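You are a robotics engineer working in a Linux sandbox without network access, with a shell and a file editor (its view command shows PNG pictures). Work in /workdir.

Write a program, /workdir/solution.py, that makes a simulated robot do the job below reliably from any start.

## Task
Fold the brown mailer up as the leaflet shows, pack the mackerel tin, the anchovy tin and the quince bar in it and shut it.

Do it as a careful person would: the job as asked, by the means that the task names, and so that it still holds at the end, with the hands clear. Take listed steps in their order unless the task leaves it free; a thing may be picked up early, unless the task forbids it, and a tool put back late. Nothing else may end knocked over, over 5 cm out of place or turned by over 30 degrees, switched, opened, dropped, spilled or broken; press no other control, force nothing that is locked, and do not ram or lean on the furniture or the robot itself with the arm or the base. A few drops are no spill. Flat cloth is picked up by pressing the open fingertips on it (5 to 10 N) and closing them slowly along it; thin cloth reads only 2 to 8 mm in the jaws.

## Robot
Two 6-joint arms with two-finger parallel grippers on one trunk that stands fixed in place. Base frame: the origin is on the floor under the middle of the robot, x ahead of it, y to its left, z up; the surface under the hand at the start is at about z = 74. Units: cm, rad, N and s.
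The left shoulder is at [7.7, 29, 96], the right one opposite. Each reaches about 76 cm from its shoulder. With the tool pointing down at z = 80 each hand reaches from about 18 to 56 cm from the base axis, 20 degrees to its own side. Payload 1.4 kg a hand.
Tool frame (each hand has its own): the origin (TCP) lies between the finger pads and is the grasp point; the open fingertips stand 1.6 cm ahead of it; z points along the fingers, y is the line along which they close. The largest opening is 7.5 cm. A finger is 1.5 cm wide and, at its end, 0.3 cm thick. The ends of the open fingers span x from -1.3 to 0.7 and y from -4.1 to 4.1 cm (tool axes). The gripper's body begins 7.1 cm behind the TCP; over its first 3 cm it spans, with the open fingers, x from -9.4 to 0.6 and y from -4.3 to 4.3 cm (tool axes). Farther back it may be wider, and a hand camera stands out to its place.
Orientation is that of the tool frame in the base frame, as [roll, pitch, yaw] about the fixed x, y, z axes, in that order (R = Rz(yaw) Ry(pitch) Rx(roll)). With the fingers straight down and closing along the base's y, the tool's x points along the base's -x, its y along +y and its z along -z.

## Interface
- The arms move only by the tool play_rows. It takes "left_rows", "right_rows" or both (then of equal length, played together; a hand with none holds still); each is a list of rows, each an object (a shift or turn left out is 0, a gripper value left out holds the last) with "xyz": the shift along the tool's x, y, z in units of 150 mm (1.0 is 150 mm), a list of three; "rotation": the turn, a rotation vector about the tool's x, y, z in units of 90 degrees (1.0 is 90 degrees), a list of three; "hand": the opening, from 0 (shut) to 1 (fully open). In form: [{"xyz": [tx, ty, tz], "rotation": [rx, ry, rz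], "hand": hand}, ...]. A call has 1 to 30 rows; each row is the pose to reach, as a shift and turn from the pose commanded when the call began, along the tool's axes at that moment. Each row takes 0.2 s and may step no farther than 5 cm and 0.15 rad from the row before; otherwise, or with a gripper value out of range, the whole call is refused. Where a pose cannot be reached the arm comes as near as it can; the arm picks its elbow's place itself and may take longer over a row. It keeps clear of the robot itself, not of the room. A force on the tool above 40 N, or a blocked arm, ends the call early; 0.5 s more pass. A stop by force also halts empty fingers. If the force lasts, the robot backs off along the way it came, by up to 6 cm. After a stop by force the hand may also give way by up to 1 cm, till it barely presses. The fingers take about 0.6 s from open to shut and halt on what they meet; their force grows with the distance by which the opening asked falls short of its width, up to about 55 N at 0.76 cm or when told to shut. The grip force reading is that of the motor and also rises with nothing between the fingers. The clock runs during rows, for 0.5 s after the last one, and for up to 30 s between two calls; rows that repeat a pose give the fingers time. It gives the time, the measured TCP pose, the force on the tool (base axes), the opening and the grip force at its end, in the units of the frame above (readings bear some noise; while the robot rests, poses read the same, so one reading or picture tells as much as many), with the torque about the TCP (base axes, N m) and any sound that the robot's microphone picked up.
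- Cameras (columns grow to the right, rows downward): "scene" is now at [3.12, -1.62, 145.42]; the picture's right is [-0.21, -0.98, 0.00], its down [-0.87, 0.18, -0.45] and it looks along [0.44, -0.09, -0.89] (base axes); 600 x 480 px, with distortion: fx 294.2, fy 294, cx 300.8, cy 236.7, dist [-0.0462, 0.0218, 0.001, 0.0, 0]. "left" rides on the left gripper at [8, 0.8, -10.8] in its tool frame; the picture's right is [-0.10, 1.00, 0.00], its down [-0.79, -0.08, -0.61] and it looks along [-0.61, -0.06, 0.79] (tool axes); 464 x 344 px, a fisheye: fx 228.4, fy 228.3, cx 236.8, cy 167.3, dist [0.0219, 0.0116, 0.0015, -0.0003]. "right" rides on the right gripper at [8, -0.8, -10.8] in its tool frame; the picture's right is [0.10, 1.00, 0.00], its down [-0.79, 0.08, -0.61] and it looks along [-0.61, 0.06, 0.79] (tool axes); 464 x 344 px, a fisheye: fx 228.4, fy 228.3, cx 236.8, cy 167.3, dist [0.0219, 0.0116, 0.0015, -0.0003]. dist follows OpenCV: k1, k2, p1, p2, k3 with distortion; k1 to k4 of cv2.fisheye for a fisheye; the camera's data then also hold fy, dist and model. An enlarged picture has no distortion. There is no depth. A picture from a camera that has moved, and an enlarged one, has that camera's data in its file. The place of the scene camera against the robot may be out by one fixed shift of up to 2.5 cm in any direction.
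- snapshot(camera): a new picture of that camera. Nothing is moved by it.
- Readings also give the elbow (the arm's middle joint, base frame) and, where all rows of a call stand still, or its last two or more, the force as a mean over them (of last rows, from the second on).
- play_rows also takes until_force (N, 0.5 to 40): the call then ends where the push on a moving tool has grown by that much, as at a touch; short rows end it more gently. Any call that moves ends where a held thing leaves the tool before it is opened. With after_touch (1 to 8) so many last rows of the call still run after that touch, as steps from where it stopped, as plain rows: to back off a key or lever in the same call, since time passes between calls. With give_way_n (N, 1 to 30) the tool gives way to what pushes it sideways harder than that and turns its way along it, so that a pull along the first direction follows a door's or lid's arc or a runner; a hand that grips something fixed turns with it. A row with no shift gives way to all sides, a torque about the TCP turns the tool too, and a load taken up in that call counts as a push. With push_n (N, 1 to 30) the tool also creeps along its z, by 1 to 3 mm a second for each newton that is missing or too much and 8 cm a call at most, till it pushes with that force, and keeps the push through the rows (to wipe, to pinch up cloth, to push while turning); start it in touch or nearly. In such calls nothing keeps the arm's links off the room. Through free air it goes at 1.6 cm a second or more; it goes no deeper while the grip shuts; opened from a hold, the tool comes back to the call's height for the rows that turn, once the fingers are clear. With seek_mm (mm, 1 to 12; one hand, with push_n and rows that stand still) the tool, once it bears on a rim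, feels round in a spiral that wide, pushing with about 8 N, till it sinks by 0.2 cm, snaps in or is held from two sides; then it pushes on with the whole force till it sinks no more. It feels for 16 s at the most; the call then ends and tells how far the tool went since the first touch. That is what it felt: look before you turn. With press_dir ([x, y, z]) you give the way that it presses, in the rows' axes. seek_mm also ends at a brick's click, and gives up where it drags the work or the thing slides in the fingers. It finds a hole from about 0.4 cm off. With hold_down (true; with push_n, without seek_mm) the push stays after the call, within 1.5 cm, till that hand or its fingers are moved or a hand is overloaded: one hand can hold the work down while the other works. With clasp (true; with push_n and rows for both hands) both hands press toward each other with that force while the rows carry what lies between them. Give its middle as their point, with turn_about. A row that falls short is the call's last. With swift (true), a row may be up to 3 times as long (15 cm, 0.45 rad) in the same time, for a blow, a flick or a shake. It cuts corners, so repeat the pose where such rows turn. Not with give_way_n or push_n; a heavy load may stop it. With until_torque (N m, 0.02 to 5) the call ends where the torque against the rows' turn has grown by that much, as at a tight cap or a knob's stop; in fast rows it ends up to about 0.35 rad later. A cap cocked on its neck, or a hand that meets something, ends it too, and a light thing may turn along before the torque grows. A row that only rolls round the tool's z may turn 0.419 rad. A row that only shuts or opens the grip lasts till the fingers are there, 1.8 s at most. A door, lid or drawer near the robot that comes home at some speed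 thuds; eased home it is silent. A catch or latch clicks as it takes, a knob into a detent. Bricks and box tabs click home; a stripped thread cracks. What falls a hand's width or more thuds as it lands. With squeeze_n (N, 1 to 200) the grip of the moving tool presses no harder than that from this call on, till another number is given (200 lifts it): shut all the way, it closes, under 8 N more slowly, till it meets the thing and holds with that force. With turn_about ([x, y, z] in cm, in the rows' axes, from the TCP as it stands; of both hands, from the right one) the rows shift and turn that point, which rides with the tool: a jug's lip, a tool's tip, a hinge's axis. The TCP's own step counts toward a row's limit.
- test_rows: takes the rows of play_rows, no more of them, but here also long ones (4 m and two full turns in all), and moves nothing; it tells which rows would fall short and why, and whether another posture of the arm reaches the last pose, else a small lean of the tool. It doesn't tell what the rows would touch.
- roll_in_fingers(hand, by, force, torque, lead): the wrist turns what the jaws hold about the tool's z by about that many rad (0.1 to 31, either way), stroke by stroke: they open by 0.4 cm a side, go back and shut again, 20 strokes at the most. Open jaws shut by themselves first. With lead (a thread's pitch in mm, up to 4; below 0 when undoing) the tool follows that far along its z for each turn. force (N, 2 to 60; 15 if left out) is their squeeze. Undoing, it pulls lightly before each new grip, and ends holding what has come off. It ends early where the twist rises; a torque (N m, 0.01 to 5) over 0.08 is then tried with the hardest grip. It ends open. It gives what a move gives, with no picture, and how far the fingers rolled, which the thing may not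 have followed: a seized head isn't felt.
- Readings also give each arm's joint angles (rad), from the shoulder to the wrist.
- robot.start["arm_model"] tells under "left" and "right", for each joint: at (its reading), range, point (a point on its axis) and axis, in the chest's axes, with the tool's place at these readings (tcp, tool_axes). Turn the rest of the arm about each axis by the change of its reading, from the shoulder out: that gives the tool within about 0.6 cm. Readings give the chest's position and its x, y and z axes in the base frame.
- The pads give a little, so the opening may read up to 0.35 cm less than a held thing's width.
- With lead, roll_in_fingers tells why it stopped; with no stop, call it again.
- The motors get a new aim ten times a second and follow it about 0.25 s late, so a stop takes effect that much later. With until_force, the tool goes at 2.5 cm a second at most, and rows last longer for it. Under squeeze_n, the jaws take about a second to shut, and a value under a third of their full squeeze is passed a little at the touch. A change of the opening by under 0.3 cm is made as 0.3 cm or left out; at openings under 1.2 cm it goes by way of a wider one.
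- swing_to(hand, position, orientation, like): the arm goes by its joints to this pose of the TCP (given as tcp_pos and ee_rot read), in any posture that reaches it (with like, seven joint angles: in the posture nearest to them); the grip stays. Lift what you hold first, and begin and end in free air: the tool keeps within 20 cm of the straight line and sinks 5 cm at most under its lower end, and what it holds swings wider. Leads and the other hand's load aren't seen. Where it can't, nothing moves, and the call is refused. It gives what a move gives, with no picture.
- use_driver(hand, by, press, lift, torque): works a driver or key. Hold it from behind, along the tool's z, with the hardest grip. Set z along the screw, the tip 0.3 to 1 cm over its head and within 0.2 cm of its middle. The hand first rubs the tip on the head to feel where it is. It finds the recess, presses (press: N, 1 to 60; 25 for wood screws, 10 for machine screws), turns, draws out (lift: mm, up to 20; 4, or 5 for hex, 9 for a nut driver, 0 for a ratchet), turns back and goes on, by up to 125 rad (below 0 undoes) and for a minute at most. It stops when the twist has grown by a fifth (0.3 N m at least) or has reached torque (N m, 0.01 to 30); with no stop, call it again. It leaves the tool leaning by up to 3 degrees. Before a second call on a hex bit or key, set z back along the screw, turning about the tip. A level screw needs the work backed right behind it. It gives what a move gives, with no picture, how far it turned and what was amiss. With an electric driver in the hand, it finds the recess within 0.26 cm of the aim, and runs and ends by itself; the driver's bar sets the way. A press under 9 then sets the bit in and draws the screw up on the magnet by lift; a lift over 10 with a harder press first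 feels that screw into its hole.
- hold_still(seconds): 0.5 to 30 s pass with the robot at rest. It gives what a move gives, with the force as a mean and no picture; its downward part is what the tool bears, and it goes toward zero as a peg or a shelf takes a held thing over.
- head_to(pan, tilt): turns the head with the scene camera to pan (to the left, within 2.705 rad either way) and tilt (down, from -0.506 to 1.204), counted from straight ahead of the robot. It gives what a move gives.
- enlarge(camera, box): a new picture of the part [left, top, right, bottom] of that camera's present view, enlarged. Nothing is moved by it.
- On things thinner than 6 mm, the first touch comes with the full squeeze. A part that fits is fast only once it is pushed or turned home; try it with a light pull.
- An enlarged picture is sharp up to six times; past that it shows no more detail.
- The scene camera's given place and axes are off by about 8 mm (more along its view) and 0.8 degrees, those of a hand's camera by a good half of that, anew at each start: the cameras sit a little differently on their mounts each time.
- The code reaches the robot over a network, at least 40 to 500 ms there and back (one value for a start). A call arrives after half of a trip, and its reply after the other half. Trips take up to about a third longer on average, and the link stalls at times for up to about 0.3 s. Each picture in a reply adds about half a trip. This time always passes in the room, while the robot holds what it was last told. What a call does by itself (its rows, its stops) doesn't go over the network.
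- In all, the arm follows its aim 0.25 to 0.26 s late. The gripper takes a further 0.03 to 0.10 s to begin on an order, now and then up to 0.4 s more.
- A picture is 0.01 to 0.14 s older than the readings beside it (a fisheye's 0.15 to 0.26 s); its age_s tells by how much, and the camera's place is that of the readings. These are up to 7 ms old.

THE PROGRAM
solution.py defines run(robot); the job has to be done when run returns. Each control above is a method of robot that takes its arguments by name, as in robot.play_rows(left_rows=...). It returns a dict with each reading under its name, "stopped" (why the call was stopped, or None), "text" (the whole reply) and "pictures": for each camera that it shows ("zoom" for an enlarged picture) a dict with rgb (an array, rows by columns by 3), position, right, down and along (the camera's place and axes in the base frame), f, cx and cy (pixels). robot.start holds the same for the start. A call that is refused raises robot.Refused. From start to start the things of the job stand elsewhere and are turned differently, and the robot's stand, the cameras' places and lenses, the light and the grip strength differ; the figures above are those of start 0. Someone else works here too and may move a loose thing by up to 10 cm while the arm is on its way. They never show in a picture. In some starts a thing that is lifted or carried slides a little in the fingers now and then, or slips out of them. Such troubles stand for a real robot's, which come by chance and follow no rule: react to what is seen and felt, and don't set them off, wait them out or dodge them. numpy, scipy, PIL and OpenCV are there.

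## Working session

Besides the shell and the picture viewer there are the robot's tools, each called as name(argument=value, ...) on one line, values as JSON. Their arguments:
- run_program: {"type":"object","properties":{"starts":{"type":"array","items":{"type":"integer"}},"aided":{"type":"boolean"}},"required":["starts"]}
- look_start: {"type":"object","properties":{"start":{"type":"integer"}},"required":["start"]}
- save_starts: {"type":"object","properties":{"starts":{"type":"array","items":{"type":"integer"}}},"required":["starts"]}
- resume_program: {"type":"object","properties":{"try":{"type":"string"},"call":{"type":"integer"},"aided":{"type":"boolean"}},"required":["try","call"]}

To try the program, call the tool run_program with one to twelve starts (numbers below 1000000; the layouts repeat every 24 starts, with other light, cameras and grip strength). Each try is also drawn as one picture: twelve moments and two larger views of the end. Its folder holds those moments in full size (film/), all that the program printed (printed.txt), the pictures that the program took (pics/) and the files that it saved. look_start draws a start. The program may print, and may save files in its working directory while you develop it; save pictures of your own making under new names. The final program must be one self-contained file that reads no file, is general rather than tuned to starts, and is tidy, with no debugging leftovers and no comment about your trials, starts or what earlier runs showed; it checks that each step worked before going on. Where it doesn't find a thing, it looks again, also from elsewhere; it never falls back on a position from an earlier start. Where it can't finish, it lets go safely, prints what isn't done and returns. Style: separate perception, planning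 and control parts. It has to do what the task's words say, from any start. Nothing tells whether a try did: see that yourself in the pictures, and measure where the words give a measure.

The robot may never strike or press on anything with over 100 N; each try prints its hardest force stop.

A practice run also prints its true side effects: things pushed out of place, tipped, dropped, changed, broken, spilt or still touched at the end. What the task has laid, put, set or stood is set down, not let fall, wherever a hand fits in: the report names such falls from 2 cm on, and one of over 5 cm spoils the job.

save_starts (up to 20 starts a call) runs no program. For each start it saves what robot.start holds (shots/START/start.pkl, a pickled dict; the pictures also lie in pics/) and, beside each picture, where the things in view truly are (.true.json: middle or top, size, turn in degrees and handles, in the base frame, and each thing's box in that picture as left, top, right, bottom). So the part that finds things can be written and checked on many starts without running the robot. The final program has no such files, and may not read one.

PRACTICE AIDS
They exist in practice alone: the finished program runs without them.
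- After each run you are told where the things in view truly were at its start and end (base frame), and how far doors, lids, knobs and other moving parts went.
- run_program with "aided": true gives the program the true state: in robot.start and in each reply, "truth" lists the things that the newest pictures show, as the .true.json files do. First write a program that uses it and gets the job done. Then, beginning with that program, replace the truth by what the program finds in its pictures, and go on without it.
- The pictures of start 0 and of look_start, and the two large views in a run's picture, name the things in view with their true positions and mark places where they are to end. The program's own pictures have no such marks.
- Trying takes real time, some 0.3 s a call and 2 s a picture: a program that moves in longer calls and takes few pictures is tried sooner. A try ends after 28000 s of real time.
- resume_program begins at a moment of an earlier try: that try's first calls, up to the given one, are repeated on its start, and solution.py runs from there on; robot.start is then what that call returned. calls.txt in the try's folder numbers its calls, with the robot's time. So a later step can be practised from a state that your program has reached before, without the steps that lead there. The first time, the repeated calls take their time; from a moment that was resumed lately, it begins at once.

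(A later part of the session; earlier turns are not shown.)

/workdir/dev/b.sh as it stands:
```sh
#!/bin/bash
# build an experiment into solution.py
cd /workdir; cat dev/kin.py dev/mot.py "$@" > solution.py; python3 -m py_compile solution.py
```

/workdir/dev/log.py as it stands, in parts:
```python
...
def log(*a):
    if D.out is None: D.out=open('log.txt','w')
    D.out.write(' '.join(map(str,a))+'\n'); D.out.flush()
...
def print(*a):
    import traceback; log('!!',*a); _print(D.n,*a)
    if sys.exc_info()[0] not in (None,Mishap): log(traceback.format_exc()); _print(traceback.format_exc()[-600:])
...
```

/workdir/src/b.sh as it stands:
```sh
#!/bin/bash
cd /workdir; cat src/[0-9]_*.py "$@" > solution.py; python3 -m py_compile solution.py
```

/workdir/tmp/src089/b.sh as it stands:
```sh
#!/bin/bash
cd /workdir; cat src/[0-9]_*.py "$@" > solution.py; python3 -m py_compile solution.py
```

```bash
cd /workdir; cp -r src tmp/src090; cat > tmp/sum.py <<'E'
import glob,re,sys
for f in sorted(sum([glob.glob(f'runs/{a}/log.txt') for a in sys.argv[1:]],[])):
    L=open(f).read(); st={}
    for k,v in re.findall(r' (Ld|Tk|F|B|lw|rw)=(-?\d+)',''.join(l for l in L.splitlines(True) if l[0].isdigit())): st[k]=v
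    locks=[p.count(' lock_side0') for p in L.split('== ') if p.startswith('lock')]
    sv=re.findall(r'servo L(\d+) T(-?\d+) r([\d.]+) F([\d.]+)',L)
    print(f[5:].split('/')[0],*[k+v for k,v in st.items()],'side',*re.findall(r'side view (\S+)',L),'locks',locks,'right',L.count('right_wall0'),'edge',L.count('lift_front_edge4'),'back',L.count('fold_back_wall0'),'ridge',L.count('press_ridge0'),'clicks',L.count('click'),
          'servo',len(sv),sv and f"r{min(x[2] for x in sv)}-{max(x[2] for x in sv)} F{max(float(x[3]) for x in sv)}",'reach',L.count('reach_flap0'),'!!',L.count('!!')-1,'thud'*L.count('thud'))
E
python3 tmp/sum.py '090_*'; grep -A1 servo runs/090_start39/log.txt | grep -v '^--' | sed 's/|.*//; s/.*push_flap0//; s/servo//' | paste -sd' ' | tr -s ' '; dev/lg 090_start38 293 312 | head -16;  dev/lg 090_start32 105 117
```

```text
090_start32 F89 B89 Ld91 lw96 rw103 Tk89 side 91.6,89.9 locks [3, 3] right 1 edge 2 back 1 ridge 0 clicks 4 servo 16 r4.6-5.6 F6.1 reach 2 !! 1 
090_start35 F88 B89 Ld91 lw95 rw103 Tk89 side 92.7,90.0 locks [2, 2] right 1 edge 1 back 1 ridge 0 clicks 4 servo 16 r4.5-5.9 F5.8 reach 2 !! 0 
090_start38 F89 B89 Ld91 lw96 rw103 Tk89 side 90.0,90.0 locks [1, 1] right 1 edge 1 back 1 ridge 0 clicks 4 servo 15 r4.7-5.8 F5.4 reach 2 !! 1 
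090_start39 F89 B91 Ld91 Tk88 lw95 rw103 side 92.7,66.9 locks [3, 4] right 1 edge 1 back 1 ridge 0 clicks 4 servo 15 r4.5-5.9 F5.7 reach 2 !! 0 
090_start41 F88 B91 Ld91 Tk88 lw96 rw103 side 92.1,90.0 locks [3, 3] right 1 edge 1 back 1 ridge 0 clicks 4 servo 15 r4.5-5.8 F5.7 reach 2 !! 0 
090_start44 F89 B91 Ld91 lw96 rw103 Tk89 side 92.1,90.0 locks [1, 1] right 1 edge 1 back 1 ridge 0 clicks 4 servo 15 r4.7-5.8 F6.1 reach 2 !! 0 
090_start46 F89 B91 Ld91 lw96 rw103 Tk88 side 91.2,66.9 locks [3, 3] right 1 edge 1 back 1 ridge 0 clicks 4 servo 15 r4.7-5.9 F5.8 reach 2 !! 0 
090_start53 F89 B89 Ld91 lw96 rw103 Tk89 side 92.2,90.3 locks [3, 3] right 1 edge 1 back 1 ridge 0 clicks 4 servo 15 r4.6-5.9 F6.3 reach 2 !! 0 
 L77 T-3 r4.7 F3.0 Tk=8 L78 T5 r5.1 F3.5 Tk=12 L78 T8 r4.5 F5.2 Tk=22 L78 T20 r5.5 F4.8 Tk=27 L78 T33 r5.9 F4.0 Tk=34 L78 T40 r5.9 F4.8 box 42.3,0.4,-83 Tk=39 L78 T47 r5.9 F5.6 box 42.6,0.4,-84 Tk=44 m:42.0,4.2,1.3,-179 q:41.9,3.7,3.2,4 L52 T22 r4.7 F3.0 Tk=31 L54 T25 r4.8 F4.6 Tk=41 L54 T36 r5.3 F4.5 Ld=55 Tk=49 L55 T44 r4.8 F5.0 Tk=57 L56 T51 r4.8 F5.7 Tk=68 L56 T62 r4.8 F5.4 Tk=80 L56 T75 r4.7 F4.7 Tk=96 L56 T91 r4.8 F3.3 Tk=108 
   good m left err 0.0,0.9,2.0
297 straddle0 m:55.8,37.3,1.0,-78 |l -43.8,12.2,2.1 d0.2,0.3,0.5
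   good m left err -0.1,1.7,-2.0
299 approach0 |l -39.8,12.4,8.3 d0.1,-0.4,-1.1
!! Trying to pack the mackerel tin: the mackerel tin is no longer where it was seen.
   good m None None
308 slide0 |l -41.4,18.6,4.4 d-0.3,0.2,0.7
309 slide1 |l -41.2,17.7,2.1 d-0.1,-0.7,0.1
310 slide2 m:54.2,32.7,1.0,-83 |l -36.2,16.2,2.0
311 slide3 |l -36.0,15.5,8.2 d-0.3,-0.3,-0.8
   good m None None
108 lift_front_edge0 |r 4.2,9.1,2.5 d-0.4,-0.0,0.5
109 lift_front_edge1 |r 4.9,9.9,-0.1 d0.3,0.7,-0.4
112 lift_front_edge4 |l 4.9,-12.6,0.0 |r 5.0,9.7,-0.0 d0.3,0.6,-0.3
113 lift_front_edge5 |l 5.0,-3.3,14.6 d0.4,1.7,-0.8
114 lift_front_edge6 |l 4.9,-6.5,17.0 |r 5.0,9.9,-0.1 d0.4,0.6,-0.4
!! Trying to raise the front wall: the left fingers stand 0.0 cm apart, which does not fit the front wall.
```

View /workdir/runs/090_start39/film.png

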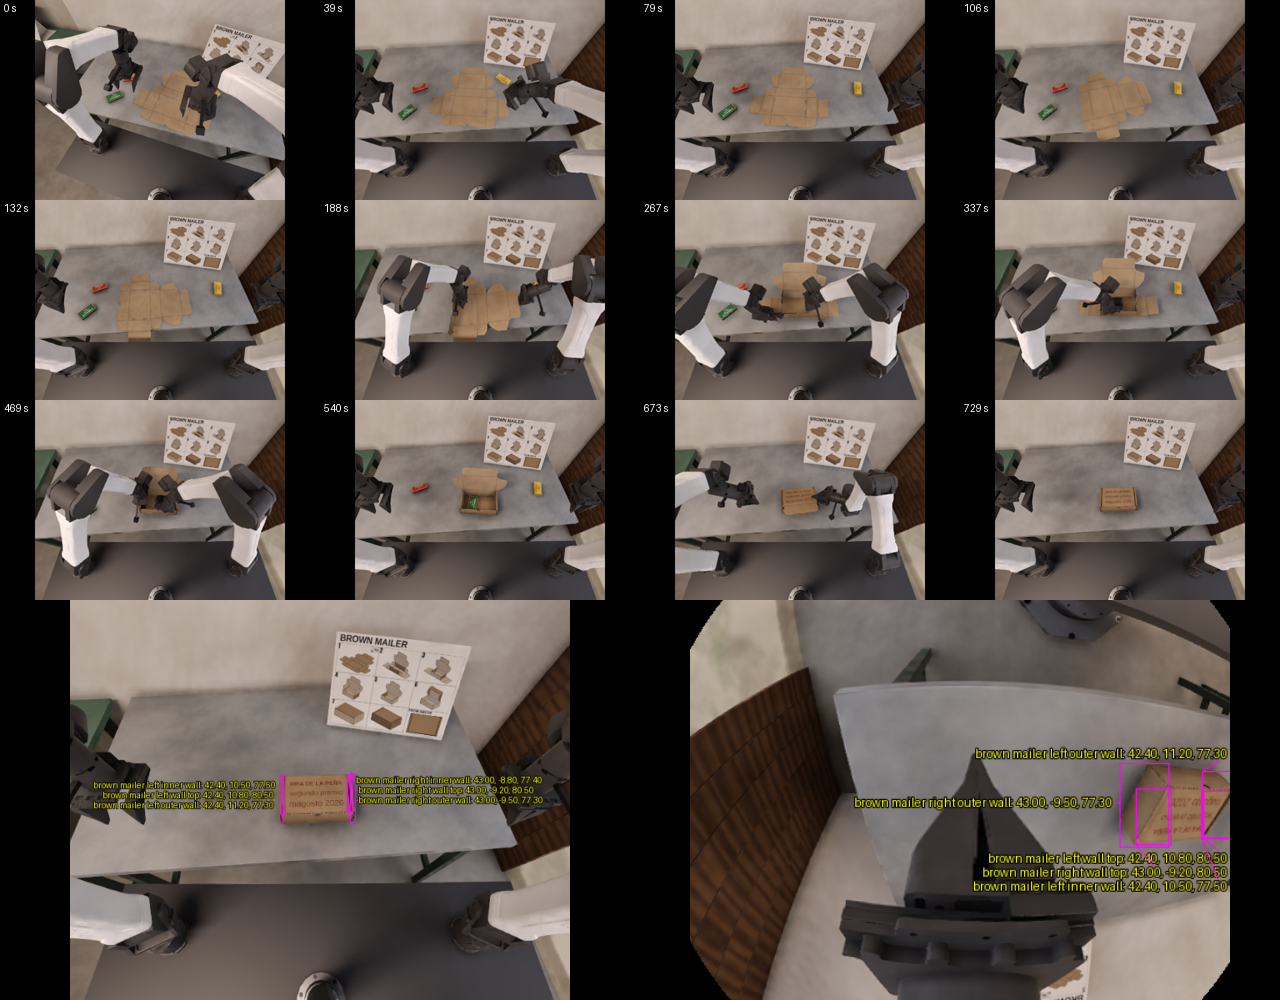

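```bash
cd /workdir && src/b.sh && cp solution.py tmp/final_v1.py
python3 -m pyflakes solution.py 2>&1 | head; awk 'length>130' solution.py | wc -l
```

```text
python3.13: No module named pyflakes
4
```

run_program(starts=[72,73,74,79,81,82,85,88,90,95])

```text
start 72: the program ran to its end; ended at 778 s after 442 calls; force stops 0; side effects: none; picture: runs/091_start72/film.png
truly, at the start (base frame, cm): brown mailer middle [42.2, 1.6, 74.1], turned -140.0 degrees; mackerel tin middle [50.4, 32.3, 75.0], turned -24.0 degrees; brown mailer inside top [42.5, 1.3, 74.3], turned -140.0 degrees; anchovy tin middle [36.5, 24.1, 74.9], turned -176.0 degrees; quince bar middle [37.9, -48.6, 74.9], turned 59.0 degrees; brown mailer right wall top middle [29.3, -9.4, 74.1], turned to 0.0 degrees (shut 90.0, open 0.0); brown mailer right outer wall middle [31.9, -7.1, 74.1], turned to 0.0 degrees (shut 90.0, open 0.0); brown mailer right inner wall middle [26.7, -11.6, 74.1], turned to 0.0 degrees (shut 90.0, open 0.0); brown mailer right back ear middle [38.5, -13.9, 74.1], turned to 0.0 degrees (shut 90.0, open 0.0); brown mailer right front ear middle [26.3, 0.5, 74.1], turned to -0.0 degrees (shut 90.0, open 0.0); brown mailer front wall middle [36.0, 8.9, 74.1], turned to 0.0 degrees (shut 90.0, open 0.0); brown mailer right lid wing middle [45.8, -20.4, 74.1], turned to 0.0 degrees (shut 90.0, open 0.0); brown mailer back wall middle [48.4, -5.7, 74.1], turned to -0.0 degrees (shut 90.0, open 0.0); brown mailer left front ear middle [45.9, 17.1, 74.1], turned to -0.0 degrees (shut 90.0, open 0.0); brown mailer lid middle [54.5, -12.8, 74.1], turned to 0.0 degrees (shut 90.0, open 0.0); brown mailer left outer wall middle [52.5, 10.4, 74.1],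 turned to 0.0 degrees (shut 90.0, open 0.0)
truly, at the end (base frame, cm): brown mailer middle [43.0, 0.4, 74.1], turned -86.0 degrees; brown mailer left wall top middle [42.4, 10.4, 80.5], turned to 80.0 degrees (shut 90.0, open 0.0); brown mailer right wall top middle [43.7, -9.6, 80.5], turned to 81.1 degrees (shut 90.0, open 0.0); brown mailer left outer wall middle [42.4, 10.7, 77.3], turned to 89.6 degrees (shut 90.0, open 0.0); brown mailer left inner wall middle [42.4, 10.0, 77.5], turned to 99.3 degrees (shut 90.0, open 0.0); brown mailer left lid wing middle [42.4, 9.4, 77.9], turned to 95.0 degrees (shut 90.0, open 0.0); brown mailer right outer wall middle [43.7, -9.9, 77.3], turned to 89.6 degrees (shut 90.0, open 0.0); brown mailer right inner wall middle [43.7, -9.2, 77.5], turned to 98.2 degrees (shut 90.0, open 0.0); brown mailer right lid wing middle [43.6, -8.2, 77.9], turned to 103.3 degrees (shut 90.0, open 0.0); leaflet middle [69.7, -50.8, 87.3], turned -97.0 degrees
truly, parts that move: brown mailer right wall top turns from 90 (shut) to 0 (open) degrees: 0 at the start, 0 to 99 on the way, 81.1 at the end; brown mailer right outer wall turns from 90 (shut) to 0 (open) degrees: 0 at the start, 0 to 90.4 on the way, 89.6 at the end; brown mailer right inner wall turns from 90 (shut) to 0 (open) degrees: 0 at the start, 0 to 110.2 on the way, 98.2 at the end; brown mailer right back ear turns from 90 (shut) to 0 (open) degrees: 0 at the start, -30.8 to 172 on the way, 89.6 at the end; brown mailer right front ear turns from 90 (shut) to 0 (open) degrees: -0 at the start, -29.3 to 172 on the way, 89.6 at the end; brown mailer front wall turns from 90 (shut) to 0 (open) degrees: 0 at the start, -0.3 to 149.5 on the way, 89.3 at the end; brown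 mailer right lid wing turns from 90 (shut) to 0 (open) degrees: 0 at the start, 0 to 172 on the way, 103.3 at the end; brown mailer back wall turns from 90 (shut) to 0 (open) degrees: -0 at the start, -0 to 150.1 on the way, 91.1 at the end
The mailer is folded, packed and shut.

start 73: the program ran to its end; ended at 969 s after 589 calls; force stops 1, the hardest at 40 N; side effects: none; picture: runs/091_start73/film.png
truly, at the start (base frame, cm): brown mailer middle [54.9, -10.3, 74.1], turned 62.0 degrees; mackerel tin middle [49.3, 31.5, 75.0], turned -111.0 degrees; brown mailer inside top [54.6, -10.1, 74.3], turned 62.0 degrees; anchovy tin middle [51.0, 18.9, 74.9], turned 150.0 degrees; quince bar middle [39.9, -63.6, 74.9], turned 80.0 degrees; brown mailer tuck flap middle [30.2, 2.8, 74.1], turned to -0.0 degrees (shut 90.0, open 0.0); brown mailer right lid wing middle [43.5, 8.8, 74.1], turned to 0.0 degrees (shut 90.0, open 0.0); brown mailer lid middle [38.2, -1.4, 74.1], turned to 0.0 degrees (shut 90.0, open 0.0); brown mailer left lid wing middle [32.6, -11.6, 74.1], turned to 0.0 degrees (shut 90.0, open 0.0); brown mailer left back ear middle [40.6, -17.2, 74.1], turned to 0.0 degrees (shut 90.0, open 0.0); brown mailer right back ear middle [52.6, 5.5, 74.1], turned to 0.0 degrees (shut 90.0, open 0.0); brown mailer back wall middle [46.5, -5.8, 74.1], turned to -0.0 degrees (shut 90.0, open 0.0); brown mailer left wall top middle [46.9, -25.3, 74.1], turned to 0.0 degrees (shut 90.0, open 0.0); brown mailer left outer wall middle [48.6, -22.2, 74.1], turned to 0.0 degrees (shut 90.0, open 0.0); brown mailer left inner wall middle [45.3, -28.3, 74.1], turned to 0.0 degrees (shut 90.0, open 0.0); brown mailer right outer wall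 middle [61.3, 1.6, 74.1], turned to 0.0 degrees (shut 90.0, open 0.0)
truly, at the end (base frame, cm): brown mailer middle [39.7, 1.0, 74.1], turned -92.0 degrees; mackerel tin middle [40.4, 5.1, 75.3], turned 176.0 degrees; brown mailer inside top [40.1, 1.0, 74.3], turned -92.0 degrees; anchovy tin middle [39.9, -1.5, 75.2], turned 176.0 degrees; quince bar middle [39.9, -63.6, 74.9], turned 80.0 degrees; brown mailer left lid wing middle [46.7, 12.3, 86.8], turned to 0.0 degrees (shut 90.0, open 0.0); brown mailer left wall top middle [40.1, 11.0, 80.5], turned to 79.8 degrees (shut 90.0, open 0.0); brown mailer right lid wing middle [45.9, -10.8, 86.8], turned to 0.4 degrees (shut 90.0, open 0.0); brown mailer left outer wall middle [40.1, 11.3, 77.3], turned to 89.6 degrees (shut 90.0, open 0.0); brown mailer right wall top middle [39.4, -9.0, 80.5], turned to 80.4 degrees (shut 90.0, open 0.0); brown mailer left inner wall middle [40.1, 10.6, 77.5], turned to 99.4 degrees (shut 90.0, open 0.0); brown mailer right outer wall middle [39.4, -9.3, 77.3], turned to 89.6 degrees (shut 90.0, open 0.0); brown mailer right inner wall middle [39.4, -8.6, 77.5], turned to 98.9 degrees (shut 90.0, open 0.0); brown mailer front wall middle [33.4, 1.2, 77.3], turned to 90.1 degrees (shut 90.0, open 0.0)
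truly, parts that move: brown mailer tuck flap turns from 90 (shut) to 0 (open) degrees: -0 at the start, -1.3 to 1.3 on the way, -1.2 at the end; brown mailer right lid wing turns from 90 (shut) to 0 (open) degrees: 0 at the start, 0 to 0.4 on the way, 0.4 at the end; brown mailer lid turns from 90 (shut) to 0 (open) degrees: 0 at the start, -8.9 to 9.6 on the way, -0.4 at the end; brown mailer left lid wing turns from 90 (shut) to 0 (open) degrees: 0 at the start, 0 to 0.1 on the way, 0 at the end; brown mailer left back ear turns from 90 (shut) to 0 (open) degrees: 0 at the start, -26.6 to 172 on the way, 89.6 at the end; brown mailer right back ear turns from 90 (shut) to 0 (open) degrees: 0 at the start, -26.6 to 171.1 on the way, 89.6 at the end; brown mailer back wall turns from 90 (shut) to 0 (open) degrees: -0 at the start, -0 to 148.4 on the way, 89.4 at the end; brown mailer left wall top turns from 90 (shut) to 0 (open) degrees: 0 at the start, -0.1 to 99.3 on the way, 79.8 at the end
Trying to lay the blank ready: stopped in row 8 (left hand): the force on the tool passed its limit at 40 N (the readings are from after the stop); the commanded pose is now the measured one.
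Trying to raise the front wall: the left fingers stand 0.0 cm apart, which does not fit the front wall.
Trying to pack the quince bar: the camera does not show the table.
Trying to pack the quince bar: the camera does not show the table.
Trying to pack the quince bar: the camera does not show the table.
Trying to pack the quince bar: the camera does not show the table.
Trying to pack the quince bar: the camera does not show the table.
Trying to pack the quince bar: the camera does not show the table.
Trying to pack the quince bar: the camera does not show the table.
Trying to pack the quince bar: the camera does not show the table.
Trying to pack the quince bar: the camera does not show the table.
Trying to pack the quince bar: the camera does not show the table.
Trying to pack the quince bar: the camera does not show the table.
Trying to pack the quince bar: the camera does not show the table.
Stopped: could not pack the quince bar. Not done: packing the goods, shutting the lid.

start 74: the program ran to its end; ended at 700 s after 401 calls; force stops 0; side effects: none; picture: runs/091_start74/film.png
truly, at the start (base frame, cm): brown mailer middle [46.0, 16.4, 74.1], turned -152.0 degrees; mackerel tin middle [61.7, 40.3, 75.0], turned 116.0 degrees; brown mailer inside top [46.2, 16.0, 74.3], turned -152.0 degrees; anchovy tin middle [46.6, 51.0, 74.9], turned -124.0 degrees; quince bar middle [43.6, -31.6, 74.9], turned -51.0 degrees; brown mailer right inner wall middle [28.1, 6.6, 74.1], turned to -0.0 degrees (shut 90.0, open 0.0); brown mailer right wall top middle [31.1, 8.3, 74.1], turned to -0.0 degrees (shut 90.0, open 0.0); brown mailer right back ear middle [39.2, 2.0, 74.1], turned to 0.0 degrees (shut 90.0, open 0.0); brown mailer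 right outer wall middle [34.1, 9.9, 74.1], turned to -0.0 degrees (shut 90.0, open 0.0); brown mailer right front ear middle [30.2, 18.5, 74.1], turned to -0.0 degrees (shut 90.0, open 0.0); brown mailer front wall middle [41.5, 24.7, 74.1], turned to 0.0 degrees (shut 90.0, open 0.0); brown mailer right lid wing middle [44.9, -5.9, 74.1], turned to 0.0 degrees (shut 90.0, open 0.0); brown mailer back wall middle [50.6, 7.9, 74.1], turned to -0.0 degrees (shut 90.0, open 0.0); brown mailer left front ear middle [52.8, 30.8, 74.1], turned to -0.0 degrees (shut 90.0, open 0.0); brown mailer lid middle [55.0, -0.3, 74.1], turned to -0.0 degrees (shut 90.0, open 0.0); brown mailer left outer wall middle [57.9, 22.8, 74.1], turned to 0.0 degrees (shut 90.0, open 0.0)
truly, at the end (base frame, cm): brown mailer middle [42.7, 0.2, 74.1], turned -86.0 degrees; brown mailer left wall top middle [42.0, 10.2, 80.5], turned to 80.0 degrees (shut 90.0, open 0.0); brown mailer right wall top middle [43.3, -9.8, 80.5], turned to 80.6 degrees (shut 90.0, open 0.0); brown mailer left outer wall middle [42.0, 10.6, 77.3], turned to 89.6 degrees (shut 90.0, open 0.0); brown mailer left inner wall middle [42.1, 9.9, 77.5], turned to 99.3 degrees (shut 90.0, open 0.0); brown mailer right outer wall middle [43.3, -10.1, 77.3], turned to 89.6 degrees (shut 90.0, open 0.0); brown mailer left lid wing middle [42.1, 9.2, 77.9], turned to 95.1 degrees (shut 90.0, open 0.0); brown mailer right inner wall middle [43.3, -9.4, 77.5], turned to 98.7 degrees (shut 90.0, open 0.0); brown mailer right lid wing middle [43.2, -8.4, 77.9], turned to 103.3 degrees (shut 90.0, open 0.0)
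truly, parts that move: brown mailer right inner wall turns from 90 (shut) to 0 (open) degrees: -0 at the start, -0 to 109.8 on the way, 98.7 at the end; brown mailer right wall top turns from 90 (shut) to 0 (open) degrees: -0 at the start, -0 to 99.2 on the way, 80.6 at the end; brown mailer right back ear turns from 90 (shut) to 0 (open) degrees: 0 at the start, -33.4 to 172 on the way, 89.6 at the end; brown mailer right outer wall turns from 90 (shut) to 0 (open) degrees: -0 at the start, -1.2 to 90.4 on the way, 89.6 at the end; brown mailer right front ear turns from 90 (shut) to 0 (open) degrees: -0 at the start, -30.1 to 172 on the way, 89.6 at the end; brown mailer front wall turns from 90 (shut) to 0 (open) degrees: 0 at the start, 0 to 149.8 on the way, 89.3 at the end; brown mailer right lid wing turns from 90 (shut) to 0 (open) degrees: 0 at the start, 0 to 172 on the way, 103.3 at the end; brown mailer back wall turns from 90 (shut) to 0 (open) degrees: -0 at the start, -0 to 150.8 on the way, 91.1 at the end
The mailer is folded, packed and shut.

start 79: the program ran to its end; ended at 902 s after 414 calls; force stops 0; side effects: none; picture: runs/091_start79/film.png
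truly, at the start (base frame, cm): brown mailer middle [43.1, 2.7, 74.1], turned -58.0 degrees; mackerel tin middle [54.9, 34.9, 75.0], turned -45.0 degrees; brown mailer inside top [43.4, 2.9, 74.3], turned -58.0 degrees; anchovy tin middle [30.0, 48.7, 74.9], turned 98.0 degrees; quince bar middle [41.5, -27.9, 74.9], turned -51.0 degrees; brown mailer left inner wall middle [32.3, 20.0, 74.1], turned to 0.0 degrees (shut 90.0, open 0.0); brown mailer front wall middle [35.0, -2.3, 74.1], turned to 0.0 degrees (shut 90.0, open 0.0); brown mailer left wall top middle [34.1, 17.1, 74.1], turned to 0.0 degrees (shut 90.0, open 0.0); brown mailer left outer wall middle [35.9, 14.2, 74.1], turned to 0.0 degrees (shut 90.0, open 0.0); brown mailer left front ear middle [28.3, 8.6, 74.1], turned to -0.0 degrees (shut 90.0, open 0.0); brown mailer right front ear middle [41.9, -13.2, 74.1], turned to -0.0 degrees (shut 90.0, open 0.0); brown mailer left back ear middle [44.2, 18.6, 74.1], turned to 0.0 degrees (shut 90.0, open 0.0); brown mailer right outer wall middle [50.3, -8.7, 74.1], turned to 0.0 degrees (shut 90.0, open 0.0); brown mailer left lid wing middle [53.1, 22.7, 74.1], turned to 0.0 degrees (shut 90.0, open 0.0); brown mailer right wall top middle [52.1, -11.7, 74.1], turned to 0.0 degrees (shut 90.0, open 0.0); brown mailer back wall middle [51.2, 7.8, 74.1], turned to -0.0 degrees (shut 90.0, open 0.0)
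truly, at the end (base frame, cm): brown mailer middle [42.3, 0.2, 74.1], turned -84.0 degrees; brown mailer left wall top middle [41.3, 10.1, 80.5], turned to 80.7 degrees (shut 90.0, open 0.0); brown mailer left outer wall middle [41.3, 10.5, 77.3], turned to 89.6 degrees (shut 90.0, open 0.0); brown mailer left inner wall middle [41.3, 9.8, 77.5], turned to 98.6 degrees (shut 90.0, open 0.0); brown mailer right wall top middle [43.3, -9.8, 80.5], turned to 80.4 degrees (shut 90.0, open 0.0); brown mailer left lid wing middle [41.4, 9.1, 77.9], turned to 95.6 degrees (shut 90.0, open 0.0); brown mailer right outer wall middle [43.4, -10.1, 77.3], turned to 89.6 degrees (shut 90.0, open 0.0); brown mailer right inner wall middle [43.3, -9.4, 77.5], turned to 98.9 degrees (shut 90.0, open 0.0); brown mailer right lid wing middle [43.2, -8.4, 77.9], turned to 103.3 degrees (shut 90.0, open 0.0)
truly, parts that move: brown mailer left inner wall turns from 90 (shut) to 0 (open) degrees: 0 at the start, 0 to 100.9 on the way, 98.6 at the end; brown mailer front wall turns from 90 (shut) to 0 (open) degrees: 0 at the start, 0 to 149.8 on the way, 89.3 at the end; brown mailer left wall top turns from 90 (shut) to 0 (open) degrees: 0 at the start, 0 to 99 on the way, 80.7 at the end; brown mailer left outer wall turns from 90 (shut) to 0 (open) degrees: 0 at the start, 0 to 90.4 on the way, 89.6 at the end; brown mailer left front ear turns from 90 (shut) to 0 (open) degrees: -0 at the start, -30.2 to 171.9 on the way, 89.6 at the end; brown mailer right front ear turns from 90 (shut) to 0 (open) degrees: -0 at the start, -30.2 to 172 on the way, 89.6 at the end; brown mailer left back ear turns from 90 (shut) to 0 (open) degrees: 0 at the start, -30.3 to 172 on the way, 89.6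 at the end; brown mailer right outer wall turns from 90 (shut) to 0 (open) degrees: 0 at the start, 0 to 90.4 on the way, 89.6 at the end
The mailer is folded, packed and shut.

start 81: the program ran to its end; ended at 959 s after 519 calls; force stops 1, the hardest at 40 N; side effects: none; picture: runs/091_start81/film.png
truly, at the start (base frame, cm): brown mailer middle [51.2, -0.8, 74.1], turned 128.0 degrees; mackerel tin middle [74.0, 9.0, 75.0], turned -155.0 degrees; brown mailer inside top [50.9, -1.1, 74.3], turned 128.0 degrees; anchovy tin middle [46.6, 27.8, 74.9], turned 113.0 degrees; quince bar middle [52.6, -44.1, 74.9], turned 29.0 degrees; brown mailer right inner wall middle [38.6, 15.2, 74.1], turned to 0.0 degrees (shut 90.0, open 0.0); brown mailer right wall top middle [40.7, 12.5, 74.1], turned to 0.0 degrees (shut 90.0, open 0.0); brown mailer right back ear middle [35.9, 3.4, 74.1], turned to 0.0 degrees (shut 90.0, open 0.0); brown mailer right outer wall middle [42.9, 9.8, 74.1], turned to 0.0 degrees (shut 90.0, open 0.0); brown mailer lid middle [36.4, -12.6, 74.1], turned to -0.0 degrees (shut 90.0, open 0.0); brown mailer tuck flap middle [29.3, -18.1, 74.1], turned to -0.0 degrees (shut 90.0, open 0.0); brown mailer right lid wing middle [29.1, -3.6, 74.1], turned to 0.0 degrees (shut 90.0, open 0.0); brown mailer back wall middle [43.7, -6.7, 74.1], turned to -0.0 degrees (shut 90.0, open 0.0); brown mailer right front ear middle [50.7, 15.1, 74.1], turned to -0.0 degrees (shut 90.0, open 0.0); brown mailer left lid wing middle [43.4, -21.7, 74.1], turned to 0.0 degrees (shut 90.0, open 0.0); brown mailer left back ear middle [51.8, -16.8, 74.1], turned to 0.0 degrees (shut 90.0, open 0.0)
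truly, at the end (base frame, cm): brown mailer middle [42.4, 0.9, 74.1], turned -87.0 degrees; brown mailer left wall top middle [41.9, 10.9, 80.5], turned to 80.5 degrees (shut 90.0, open 0.0); brown mailer right wall top middle [42.8, -9.1, 80.5], turned to 81.2 degrees (shut 90.0, open 0.0); brown mailer left outer wall middle [41.9, 11.2, 77.3], turned to 89.6 degrees (shut 90.0, open 0.0); brown mailer left inner wall middle [41.9, 10.5, 77.5], turned to 98.8 degrees (shut 90.0, open 0.0); brown mailer right outer wall middle [42.9, -9.5, 77.3], turned to 89.6 degrees (shut 90.0, open 0.0); brown mailer left lid wing middle [42.0, 9.8, 77.9], turned to 95.4 degrees (shut 90.0, open 0.0); brown mailer right inner wall middle [42.8, -8.8, 77.5], turned to 98.1 degrees (shut 90.0, open 0.0); brown mailer right lid wing middle [42.8, -7.8, 77.9], turned to 103.3 degrees (shut 90.0, open 0.0)
truly, parts that move: brown mailer right inner wall turns from 90 (shut) to 0 (open) degrees: 0 at the start, 0 to 109.7 on the way, 98.1 at the end; brown mailer right wall top turns from 90 (shut) to 0 (open) degrees: 0 at the start, 0 to 99.1 on the way, 81.2 at the end; brown mailer right back ear turns from 90 (shut) to 0 (open) degrees: 0 at the start, -32.4 to 170.8 on the way, 89.6 at the end; brown mailer right outer wall turns from 90 (shut) to 0 (open) degrees: 0 at the start, -1 to 90.4 on the way, 89.6 at the end; brown mailer lid turns from 90 (shut) to 0 (open) degrees: -0 at the start, -10.2 to 91.1 on the way, 91 at the end; brown mailer tuck flap turns from 90 (shut) to 0 (open) degrees: -0 at the start, -2.4 to 121 on the way, 88.5 at the end; brown mailer right lid wing turns from 90 (shut) to 0 (open) degrees: 0 at the start, 0 to 172 on the way, 103.3 at the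 end; brown mailer back wall turns from 90 (shut) to 0 (open) degrees: -0 at the start, -0 to 150.5 on the way, 91.1 at the end
Trying to lay the blank ready: stopped in row 12 (left hand): the force on the tool passed its limit at 40 N (the readings are from after the stop); the commanded pose is now the measured one.
Trying to lay the blank ready: the mackerel tin is no longer where it was seen.
The mailer is folded, packed and shut.

start 82: the program ran to its end; ended at 834 s after 415 calls; force stops 0; side effects: none; picture: runs/091_start82/film.png
truly, at the start (base frame, cm): brown mailer middle [43.8, 6.4, 74.1], turned 172.0 degrees; mackerel tin middle [65.0, 37.3, 75.0], turned -129.0 degrees; brown mailer inside top [43.7, 6.0, 74.3], turned 172.0 degrees; anchovy tin middle [37.8, 29.6, 74.9], turned -65.0 degrees; quince bar middle [43.7, -40.7, 74.9], turned -121.0 degrees; brown mailer right front ear middle [32.4, 17.6, 74.1], turned to -0.0 degrees (shut 90.0, open 0.0); brown mailer front wall middle [45.1, 15.8, 74.1], turned to 0.0 degrees (shut 90.0, open 0.0); brown mailer right lid wing middle [29.6, -10.8, 74.1], turned to 0.0 degrees (shut 90.0, open 0.0); brown mailer right outer wall middle [30.4, 8.4, 74.1], turned to -0.0 degrees (shut 90.0, open 0.0); brown mailer right wall top middle [27.0, 8.9, 74.1], turned to 0.0 degrees (shut 90.0, open 0.0); brown mailer right back ear middle [29.7, -1.1, 74.1], turned to 0.0 degrees (shut 90.0, open 0.0); brown mailer right inner wall middle [23.6, 9.4, 74.1], turned to 0.0 degrees (shut 90.0, open 0.0); brown mailer lid middle [41.1, -12.3, 74.1], turned to 0.0 degrees (shut 90.0, open 0.0); brown mailer back wall middle [42.4, -3.0, 74.1], turned to -0.0 degrees (shut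 90.0, open 0.0); brown mailer tuck flap middle [39.8, -21.3, 74.1], turned to -0.0 degrees (shut 90.0, open 0.0); brown mailer left front ear middle [57.9, 13.9, 74.1], turned to -0.0 degrees (shut 90.0, open 0.0)
truly, at the end (base frame, cm): brown mailer middle [42.7, 0.4, 74.1], turned -87.0 degrees; brown mailer left wall top middle [42.1, 10.4, 80.5], turned to 80.5 degrees (shut 90.0, open 0.0); brown mailer right wall top middle [43.3, -9.6, 80.5], turned to 80.7 degrees (shut 90.0, open 0.0); brown mailer left outer wall middle [42.1, 10.7, 77.3], turned to 89.6 degrees (shut 90.0, open 0.0); brown mailer right outer wall middle [43.3, -10.0, 77.3], turned to 89.6 degrees (shut 90.0, open 0.0); brown mailer left inner wall middle [42.1, 10.0, 77.5], turned to 98.8 degrees (shut 90.0, open 0.0); brown mailer right inner wall middle [43.2, -9.2, 77.5], turned to 98.6 degrees (shut 90.0, open 0.0); brown mailer right lid wing middle [43.2, -8.3, 77.9], turned to 103.3 degrees (shut 90.0, open 0.0)
truly, parts that move: brown mailer right front ear turns from 90 (shut) to 0 (open) degrees: -0 at the start, -29.8 to 172 on the way, 89.6 at the end; brown mailer front wall turns from 90 (shut) to 0 (open) degrees: 0 at the start, 0 to 149.7 on the way, 89.2 at the end; brown mailer right lid wing turns from 90 (shut) to 0 (open) degrees: 0 at the start, 0 to 172 on the way, 103.3 at the end; brown mailer right outer wall turns from 90 (shut) to 0 (open) degrees: -0 at the start, -0.1 to 90.4 on the way, 89.6 at the end; brown mailer right wall top turns from 90 (shut) to 0 (open) degrees: 0 at the start, -0.1 to 99.1 on the way, 80.7 at the end; brown mailer right back ear turns from 90 (shut) to 0 (open) degrees: 0 at the start, -31.5 to 170.5 on the way, 89.6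 at the end; brown mailer right inner wall turns from 90 (shut) to 0 (open) degrees: 0 at the start, -0.1 to 110.2 on the way, 98.6 at the end; brown mailer lid turns from 90 (shut) to 0 (open) degrees: 0 at the start, -10.8 to 90.9 on the way, 90.9 at the end
Trying to pack the anchovy tin: the left fingers stand 0.0 cm apart, which does not fit the anchovy tin.
Trying to pack the quince bar: the right fingers stand 0.0 cm apart, which does not fit the quince bar.
The mailer is folded, packed and shut.

start 85: the program ran to its end; ended at 760 s after 423 calls; force stops 0; side effects: none; picture: runs/091_start85/film.png
truly, at the start (base frame, cm): brown mailer middle [48.6, 5.0, 74.1], turned -173.0 degrees; mackerel tin middle [52.2, 34.3, 75.0], turned -98.0 degrees; brown mailer inside top [48.6, 4.6, 74.3], turned -173.0 degrees; anchovy tin middle [30.5, 42.4, 74.9], turned -60.0 degrees; quince bar middle [37.5, -32.6, 74.9], turned 41.0 degrees; brown mailer right back ear middle [36.9, -5.9, 74.1], turned to 0.0 degrees (shut 90.0, open 0.0); brown mailer right lid wing middle [39.4, -15.3, 74.1], turned to 0.0 degrees (shut 90.0, open 0.0); brown mailer right wall top middle [31.7, 3.0, 74.1], turned to 0.0 degrees (shut 90.0, open 0.0); brown mailer right front ear middle [34.7, 12.8, 74.1], turned to -0.0 degrees (shut 90.0, open 0.0); brown mailer right inner wall middle [28.3, 2.6, 74.1], turned to 0.0 degrees (shut 90.0, open 0.0); brown mailer right outer wall middle [35.2, 3.4, 74.1], turned to 0.0 degrees (shut 90.0, open 0.0); brown mailer back wall middle [49.7, -4.5, 74.1], turned to -0.0 degrees (shut 90.0, open 0.0); brown mailer lid middle [50.8, -13.8, 74.1], turned to 0.0 degrees (shut 90.0, open 0.0); brown mailer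 front wall middle [47.5, 14.4, 74.1], turned to 0.0 degrees (shut 90.0, open 0.0); brown mailer tuck flap middle [51.9, -22.8, 74.1], turned to -0.0 degrees (shut 90.0, open 0.0); brown mailer left lid wing middle [62.3, -12.6, 74.1], turned to 0.0 degrees (shut 90.0, open 0.0)
truly, at the end (base frame, cm): brown mailer middle [42.7, 0.4, 74.1], turned -87.0 degrees; brown mailer left wall top middle [42.1, 10.4, 80.5], turned to 79.9 degrees (shut 90.0, open 0.0); brown mailer right wall top middle [43.3, -9.6, 80.5], turned to 81.6 degrees (shut 90.0, open 0.0); brown mailer left outer wall middle [42.1, 10.7, 77.3], turned to 89.6 degrees (shut 90.0, open 0.0); brown mailer left inner wall middle [42.2, 10.0, 77.5], turned to 99.3 degrees (shut 90.0, open 0.0); brown mailer right outer wall middle [43.3, -10.0, 77.3], turned to 89.6 degrees (shut 90.0, open 0.0); brown mailer left lid wing middle [42.2, 9.3, 77.9], turned to 95.5 degrees (shut 90.0, open 0.0); brown mailer right inner wall middle [43.2, -9.3, 77.4], turned to 97.7 degrees (shut 90.0, open 0.0); brown mailer right lid wing middle [43.2, -8.3, 77.9], turned to 103.3 degrees (shut 90.0, open 0.0)
truly, parts that move: brown mailer right back ear turns from 90 (shut) to 0 (open) degrees: 0 at the start, -29.6 to 169.7 on the way, 89.6 at the end; brown mailer right lid wing turns from 90 (shut) to 0 (open) degrees: 0 at the start, 0 to 172 on the way, 103.3 at the end; brown mailer right wall top turns from 90 (shut) to 0 (open) degrees: 0 at the start, -0.1 to 98.9 on the way, 81.6 at the end; brown mailer right front ear turns from 90 (shut) to 0 (open) degrees: -0 at the start, -30.3 to 172 on the way, 89.6 at the end; brown mailer right inner wall turns from 90 (shut) to 0 (open) degrees: 0 at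 the start, 0 to 109.5 on the way, 97.7 at the end; brown mailer right outer wall turns from 90 (shut) to 0 (open) degrees: 0 at the start, 0 to 90.4 on the way, 89.6 at the end; brown mailer back wall turns from 90 (shut) to 0 (open) degrees: -0 at the start, -0 to 149.7 on the way, 91 at the end; brown mailer lid turns from 90 (shut) to 0 (open) degrees: 0 at the start, -10.6 to 91.1 on the way, 91.1 at the end
Trying to pack the quince bar: the right fingers stand 0.0 cm apart, which does not fit the quince bar.
The mailer is folded, packed and shut.

start 88: the program ran to its end; ended at 781 s after 450 calls; force stops 0; side effects: none; picture: runs/091_start88/film.png
truly, at the start (base frame, cm): brown mailer middle [46.2, -7.2, 74.1], turned 74.0 degrees; mackerel tin middle [65.2, 44.6, 75.0], turned -81.0 degrees; brown mailer inside top [45.8, -7.1, 74.3], turned 74.0 degrees; anchovy tin middle [44.6, 27.7, 74.9], turned -33.0 degrees; quince bar middle [46.8, -36.6, 74.9], turned -74.0 degrees; brown mailer left back ear middle [33.6, -16.9, 74.1], turned to 0.0 degrees (shut 90.0, open 0.0); brown mailer left lid wing middle [24.7, -12.9, 74.1], turned to 0.0 degrees (shut 90.0, open 0.0); brown mailer back wall middle [37.1, -4.5, 74.1], turned to -0.0 degrees (shut 90.0, open 0.0); brown mailer right lid wing middle [31.2, 9.2, 74.1], turned to 0.0 degrees (shut 90.0, open 0.0); brown mailer lid middle [28.0, -1.9, 74.1], turned to -0.0 degrees (shut 90.0, open 0.0); brown mailer left outer wall middle [42.4, -20.2, 74.1], turned to 0.0 degrees (shut 90.0, open 0.0); brown mailer left wall top middle [41.5, -23.5, 74.1], turned to 0.0 degrees (shut 90.0, open 0.0); brown mailer left inner wall middle [40.5, -26.8, 74.1], turned to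 0.0 degrees (shut 90.0, open 0.0); brown mailer right back ear middle [40.8, 7.8, 74.1], turned to 0.0 degrees (shut 90.0, open 0.0); brown mailer tuck flap middle [19.4, 0.6, 74.1], turned to -0.0 degrees (shut 90.0, open 0.0); brown mailer left front ear middle [51.7, -22.2, 74.1], turned to -0.0 degrees (shut 90.0, open 0.0)
truly, at the end (base frame, cm): brown mailer middle [43.0, 0.0, 74.1], turned -91.0 degrees; brown mailer right wall top middle [42.8, -10.0, 80.5], turned to 80.5 degrees (shut 90.0, open 0.0); brown mailer left wall top middle [43.2, 10.0, 80.5], turned to 80.2 degrees (shut 90.0, open 0.0); brown mailer right outer wall middle [42.8, -10.4, 77.3], turned to 89.6 degrees (shut 90.0, open 0.0); brown mailer left outer wall middle [43.2, 10.3, 77.3], turned to 89.6 degrees (shut 90.0, open 0.0); brown mailer right inner wall middle [42.8, -9.7, 77.5], turned to 98.8 degrees (shut 90.0, open 0.0); brown mailer left inner wall middle [43.2, 9.6, 77.5], turned to 99.1 degrees (shut 90.0, open 0.0); brown mailer right lid wing middle [42.8, -8.7, 77.9], turned to 103.3 degrees (shut 90.0, open 0.0); brown mailer left lid wing middle [43.2, 9.0, 77.9], turned to 95.3 degrees (shut 90.0, open 0.0)
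truly, parts that move: brown mailer left back ear turns from 90 (shut) to 0 (open) degrees: 0 at the start, -30.9 to 172 on the way, 89.6 at the end; brown mailer left lid wing turns from 90 (shut) to 0 (open) degrees: 0 at the start, 0 to 172 on the way, 95.3 at the end; brown mailer back wall turns from 90 (shut) to 0 (open) degrees: -0 at the start, -0 to 150 on the way, 91.1 at the end; brown mailer right lid wing turns from 90 (shut) to 0 (open) degrees: 0 at the start, 0 to 172 on the way, 103.3 at the end; brown mailer lid turns from 90 (shut) to 0 (open) degrees: -0 at the start, -8.7 to 91 on the way, 91 at the end; brown mailer left outer wall turns from 90 (shut) to 0 (open) degrees: 0 at the start, 0 to 90.4 on the way, 89.6 at the end; brown mailer left wall top turns from 90 (shut) to 0 (open) degrees: 0 at the start, 0 to 99 on the way, 80.2 at the end; brown mailer left inner wall turns from 90 (shut) to 0 (open) degrees: 0 at the start, 0 to 105.2 on the way, 99.1 at the end
Trying to raise the front wall: the left fingers stand 0.0 cm apart, which does not fit the front wall.
The mailer is folded, packed and shut.

start 90: the program ran to its end; ended at 777 s after 441 calls; force stops 0; side effects: none; picture: runs/091_start90/film.png
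truly, at the start (base frame, cm): brown mailer middle [39.4, 1.6, 74.1], turned -79.0 degrees; mackerel tin middle [62.2, 29.5, 75.0], turned -73.0 degrees; brown mailer inside top [39.8, 1.7, 74.3], turned -79.0 degrees; anchovy tin middle [44.9, 38.9, 74.9], turned -102.0 degrees; quince bar middle [35.1, -29.4, 74.9], turned -10.0 degrees; brown mailer right front ear middle [32.5, -12.7, 74.1], turned to -0.0 degrees (shut 90.0, open 0.0); brown mailer front wall middle [30.1, -0.1, 74.1], turned to 0.0 degrees (shut 90.0, open 0.0); brown mailer right outer wall middle [41.9, -11.6, 74.1], turned to 0.0 degrees (shut 90.0, open 0.0); brown mailer right wall top middle [42.5, -15.1, 74.1], turned to 0.0 degrees (shut 90.0, open 0.0); brown mailer right inner wall middle [43.2, -18.4, 74.1], turned to 0.0 degrees (shut 90.0, open 0.0); brown mailer right back ear middle [51.1, -9.3, 74.1], turned to 0.0 degrees (shut 90.0, open 0.0); brown mailer back wall middle [48.8, 3.4, 74.1], turned to -0.0 degrees (shut 90.0, open 0.0); brown mailer left front ear middle [27.8, 12.5, 74.1], turned to -0.0 degrees (shut 90.0, open 0.0); brown mailer left outer wall middle [37.0, 14.9, 74.1], turned to 0.0 degrees (shut 90.0, open 0.0); brown mailer left wall top middle [36.3, 18.3, 74.1], turned to 0.0 degrees (shut 90.0, open 0.0); brown mailer right lid wing middle [60.3, -6.2, 74.1], turned to 0.0 degrees (shut 90.0, open 0.0)
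truly, at the end (base frame, cm): brown mailer middle [42.2, -0.2, 74.1], turned -85.0 degrees; brown mailer left wall top middle [41.4, 9.8, 80.5], turned to 80.4 degrees (shut 90.0, open 0.0); brown mailer right wall top middle [43.1, -10.2, 80.5], turned to 80.4 degrees (shut 90.0, open 0.0); brown mailer left outer wall middle [41.3, 10.1, 77.3], turned to 89.6 degrees (shut 90.0, open 0.0); brown mailer left inner wall middle [41.4, 9.4, 77.5], turned to 98.8 degrees (shut 90.0, open 0.0); brown mailer right outer wall middle [43.1, -10.5, 77.3], turned to 89.6 degrees (shut 90.0, open 0.0); brown mailer left lid wing middle [41.5, 8.8, 77.9], turned to 95.4 degrees (shut 90.0, open 0.0); brown mailer right inner wall middle [43.1, -9.8, 77.5], turned to 98.9 degrees (shut 90.0, open 0.0); brown mailer right lid wing middle [43.0, -8.8, 77.9], turned to 103.3 degrees (shut 90.0, open 0.0)
truly, parts that move: brown mailer right front ear turns from 90 (shut) to 0 (open) degrees: -0 at the start, -30 to 172 on the way, 89.6 at the end; brown mailer front wall turns from 90 (shut) to 0 (open) degrees: 0 at the start, 0 to 149.7 on the way, 89.3 at the end; brown mailer right outer wall turns from 90 (shut) to 0 (open) degrees: 0 at the start, 0 to 90.4 on the way, 89.6 at the end; brown mailer right wall top turns from 90 (shut) to 0 (open) degrees: 0 at the start, -11.9 to 99 on the way, 80.4 at the end; brown mailer right inner wall turns from 90 (shut) to 0 (open) degrees: 0 at the start, -10.9 to 109.6 on the way, 98.9 at the end; brown mailer right back ear turns from 90 (shut) to 0 (open) degrees: 0 at the start, -31.3 to 171.6 on the way, 89.6 at the end; brown mailer back wall turns from 90 (shut) to 0 (open) degrees: -0 at the start, -0 to 150.1 on the way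, 91 at the end; brown mailer left front ear turns from 90 (shut) to 0 (open) degrees: -0 at the start, -30 to 170.1 on the way, 89.6 at the end
The mailer is folded, packed and shut.

start 95: the program ran to its end; ended at 948 s after 444 calls; force stops 0; side effects: none; picture: runs/091_start95/film.png
truly, at the start (base frame, cm): brown mailer middle [43.9, 2.1, 74.1], turned 170.0 degrees; mackerel tin middle [63.2, 33.2, 75.0], turned 96.0 degrees; brown mailer inside top [43.8, 1.7, 74.3], turned 170.0 degrees; anchovy tin middle [47.4, 36.6, 74.9], turned -20.0 degrees; quince bar middle [51.7, -30.6, 74.9], turned 93.0 degrees; brown mailer right back ear middle [29.5, -4.8, 74.1], turned to 0.0 degrees (shut 90.0, open 0.0); brown mailer right lid wing middle [29.1, -14.6, 74.1], turned to 0.0 degrees (shut 90.0, open 0.0); brown mailer right wall top middle [27.2, 5.2, 74.1], turned to 0.0 degrees (shut 90.0, open 0.0); brown mailer right outer wall middle [30.6, 4.5, 74.1], turned to -0.0 degrees (shut 90.0, open 0.0); brown mailer right inner wall middle [23.8, 5.8, 74.1], turned to 0.0 degrees (shut 90.0, open 0.0); brown mailer back wall middle [42.2, -7.3, 74.1], turned to -0.0 degrees (shut 90.0, open 0.0); brown mailer lid middle [40.5, -16.5, 74.1], turned to 0.0 degrees (shut 90.0, open 0.0); brown mailer tuck flap middle [38.8, -25.4, 74.1], turned to -0.0 degrees (shut 90.0, open 0.0); brown mailer right front ear middle [32.9, 13.7, 74.1], turned to -0.0 degrees (shut 90.0, open 0.0); brown mailer left lid wing middle [51.8, -18.7, 74.1], turned to 0.0 degrees (shut 90.0, open 0.0); brown mailer front wall middle [45.6, 11.5, 74.1], turned to 0.0 degrees (shut 90.0, open 0.0)
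truly, at the end (base frame, cm): brown mailer middle [42.7, 0.0, 74.1], turned -86.0 degrees; brown mailer left wall top middle [42.0, 10.0, 80.5], turned to 80.6 degrees (shut 90.0, open 0.0); brown mailer left outer wall middle [42.0, 10.3, 77.3], turned to 89.6 degrees (shut 90.0, open 0.0); brown mailer right wall top middle [43.4, -10.0, 80.5], turned to 81.4 degrees (shut 90.0, open 0.0); brown mailer left inner wall middle [42.0, 9.6, 77.5], turned to 98.7 degrees (shut 90.0, open 0.0); brown mailer left lid wing middle [42.1, 8.9, 77.9], turned to 95.7 degrees (shut 90.0, open 0.0); brown mailer right outer wall middle [43.4, -10.3, 77.3], turned to 89.6 degrees (shut 90.0, open 0.0); brown mailer right inner wall middle [43.4, -9.6, 77.5], turned to 97.9 degrees (shut 90.0, open 0.0); brown mailer right lid wing middle [43.3, -8.6, 77.9], turned to 103.3 degrees (shut 90.0, open 0.0)
truly, parts that move: brown mailer right back ear turns from 90 (shut) to 0 (open) degrees: 0 at the start, -30.7 to 171.2 on the way, 89.6 at the end; brown mailer right lid wing turns from 90 (shut) to 0 (open) degrees: 0 at the start, 0 to 172 on the way, 103.3 at the end; brown mailer right wall top turns from 90 (shut) to 0 (open) degrees: 0 at the start, -0.1 to 98.9 on the way, 81.4 at the end; brown mailer right outer wall turns from 90 (shut) to 0 (open) degrees: -0 at the start, -0.1 to 90.4 on the way, 89.6 at the end; brown mailer right inner wall turns from 90 (shut) to 0 (open) degrees: 0 at the start, -0.1 to 110.1 on the way, 97.9 at the end; brown mailer back wall turns from 90 (shut) to 0 (open) degrees: -0 at the start, -0 to 150 on the way, 91.1 at the end; brown mailer lid turns from 90 (shut) to 0 (open) degrees: 0 at the start, -9.9 to 91 on the way, 91 at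 the end; brown mailer tuck flap turns from 90 (shut) to 0 (open) degrees: -0 at the start, -2.3 to 120.2 on the way, 88.6 at the end
Trying to raise the front wall: the left fingers stand 0.0 cm apart, which does not fit the front wall.
The mailer is folded, packed and shut.
```

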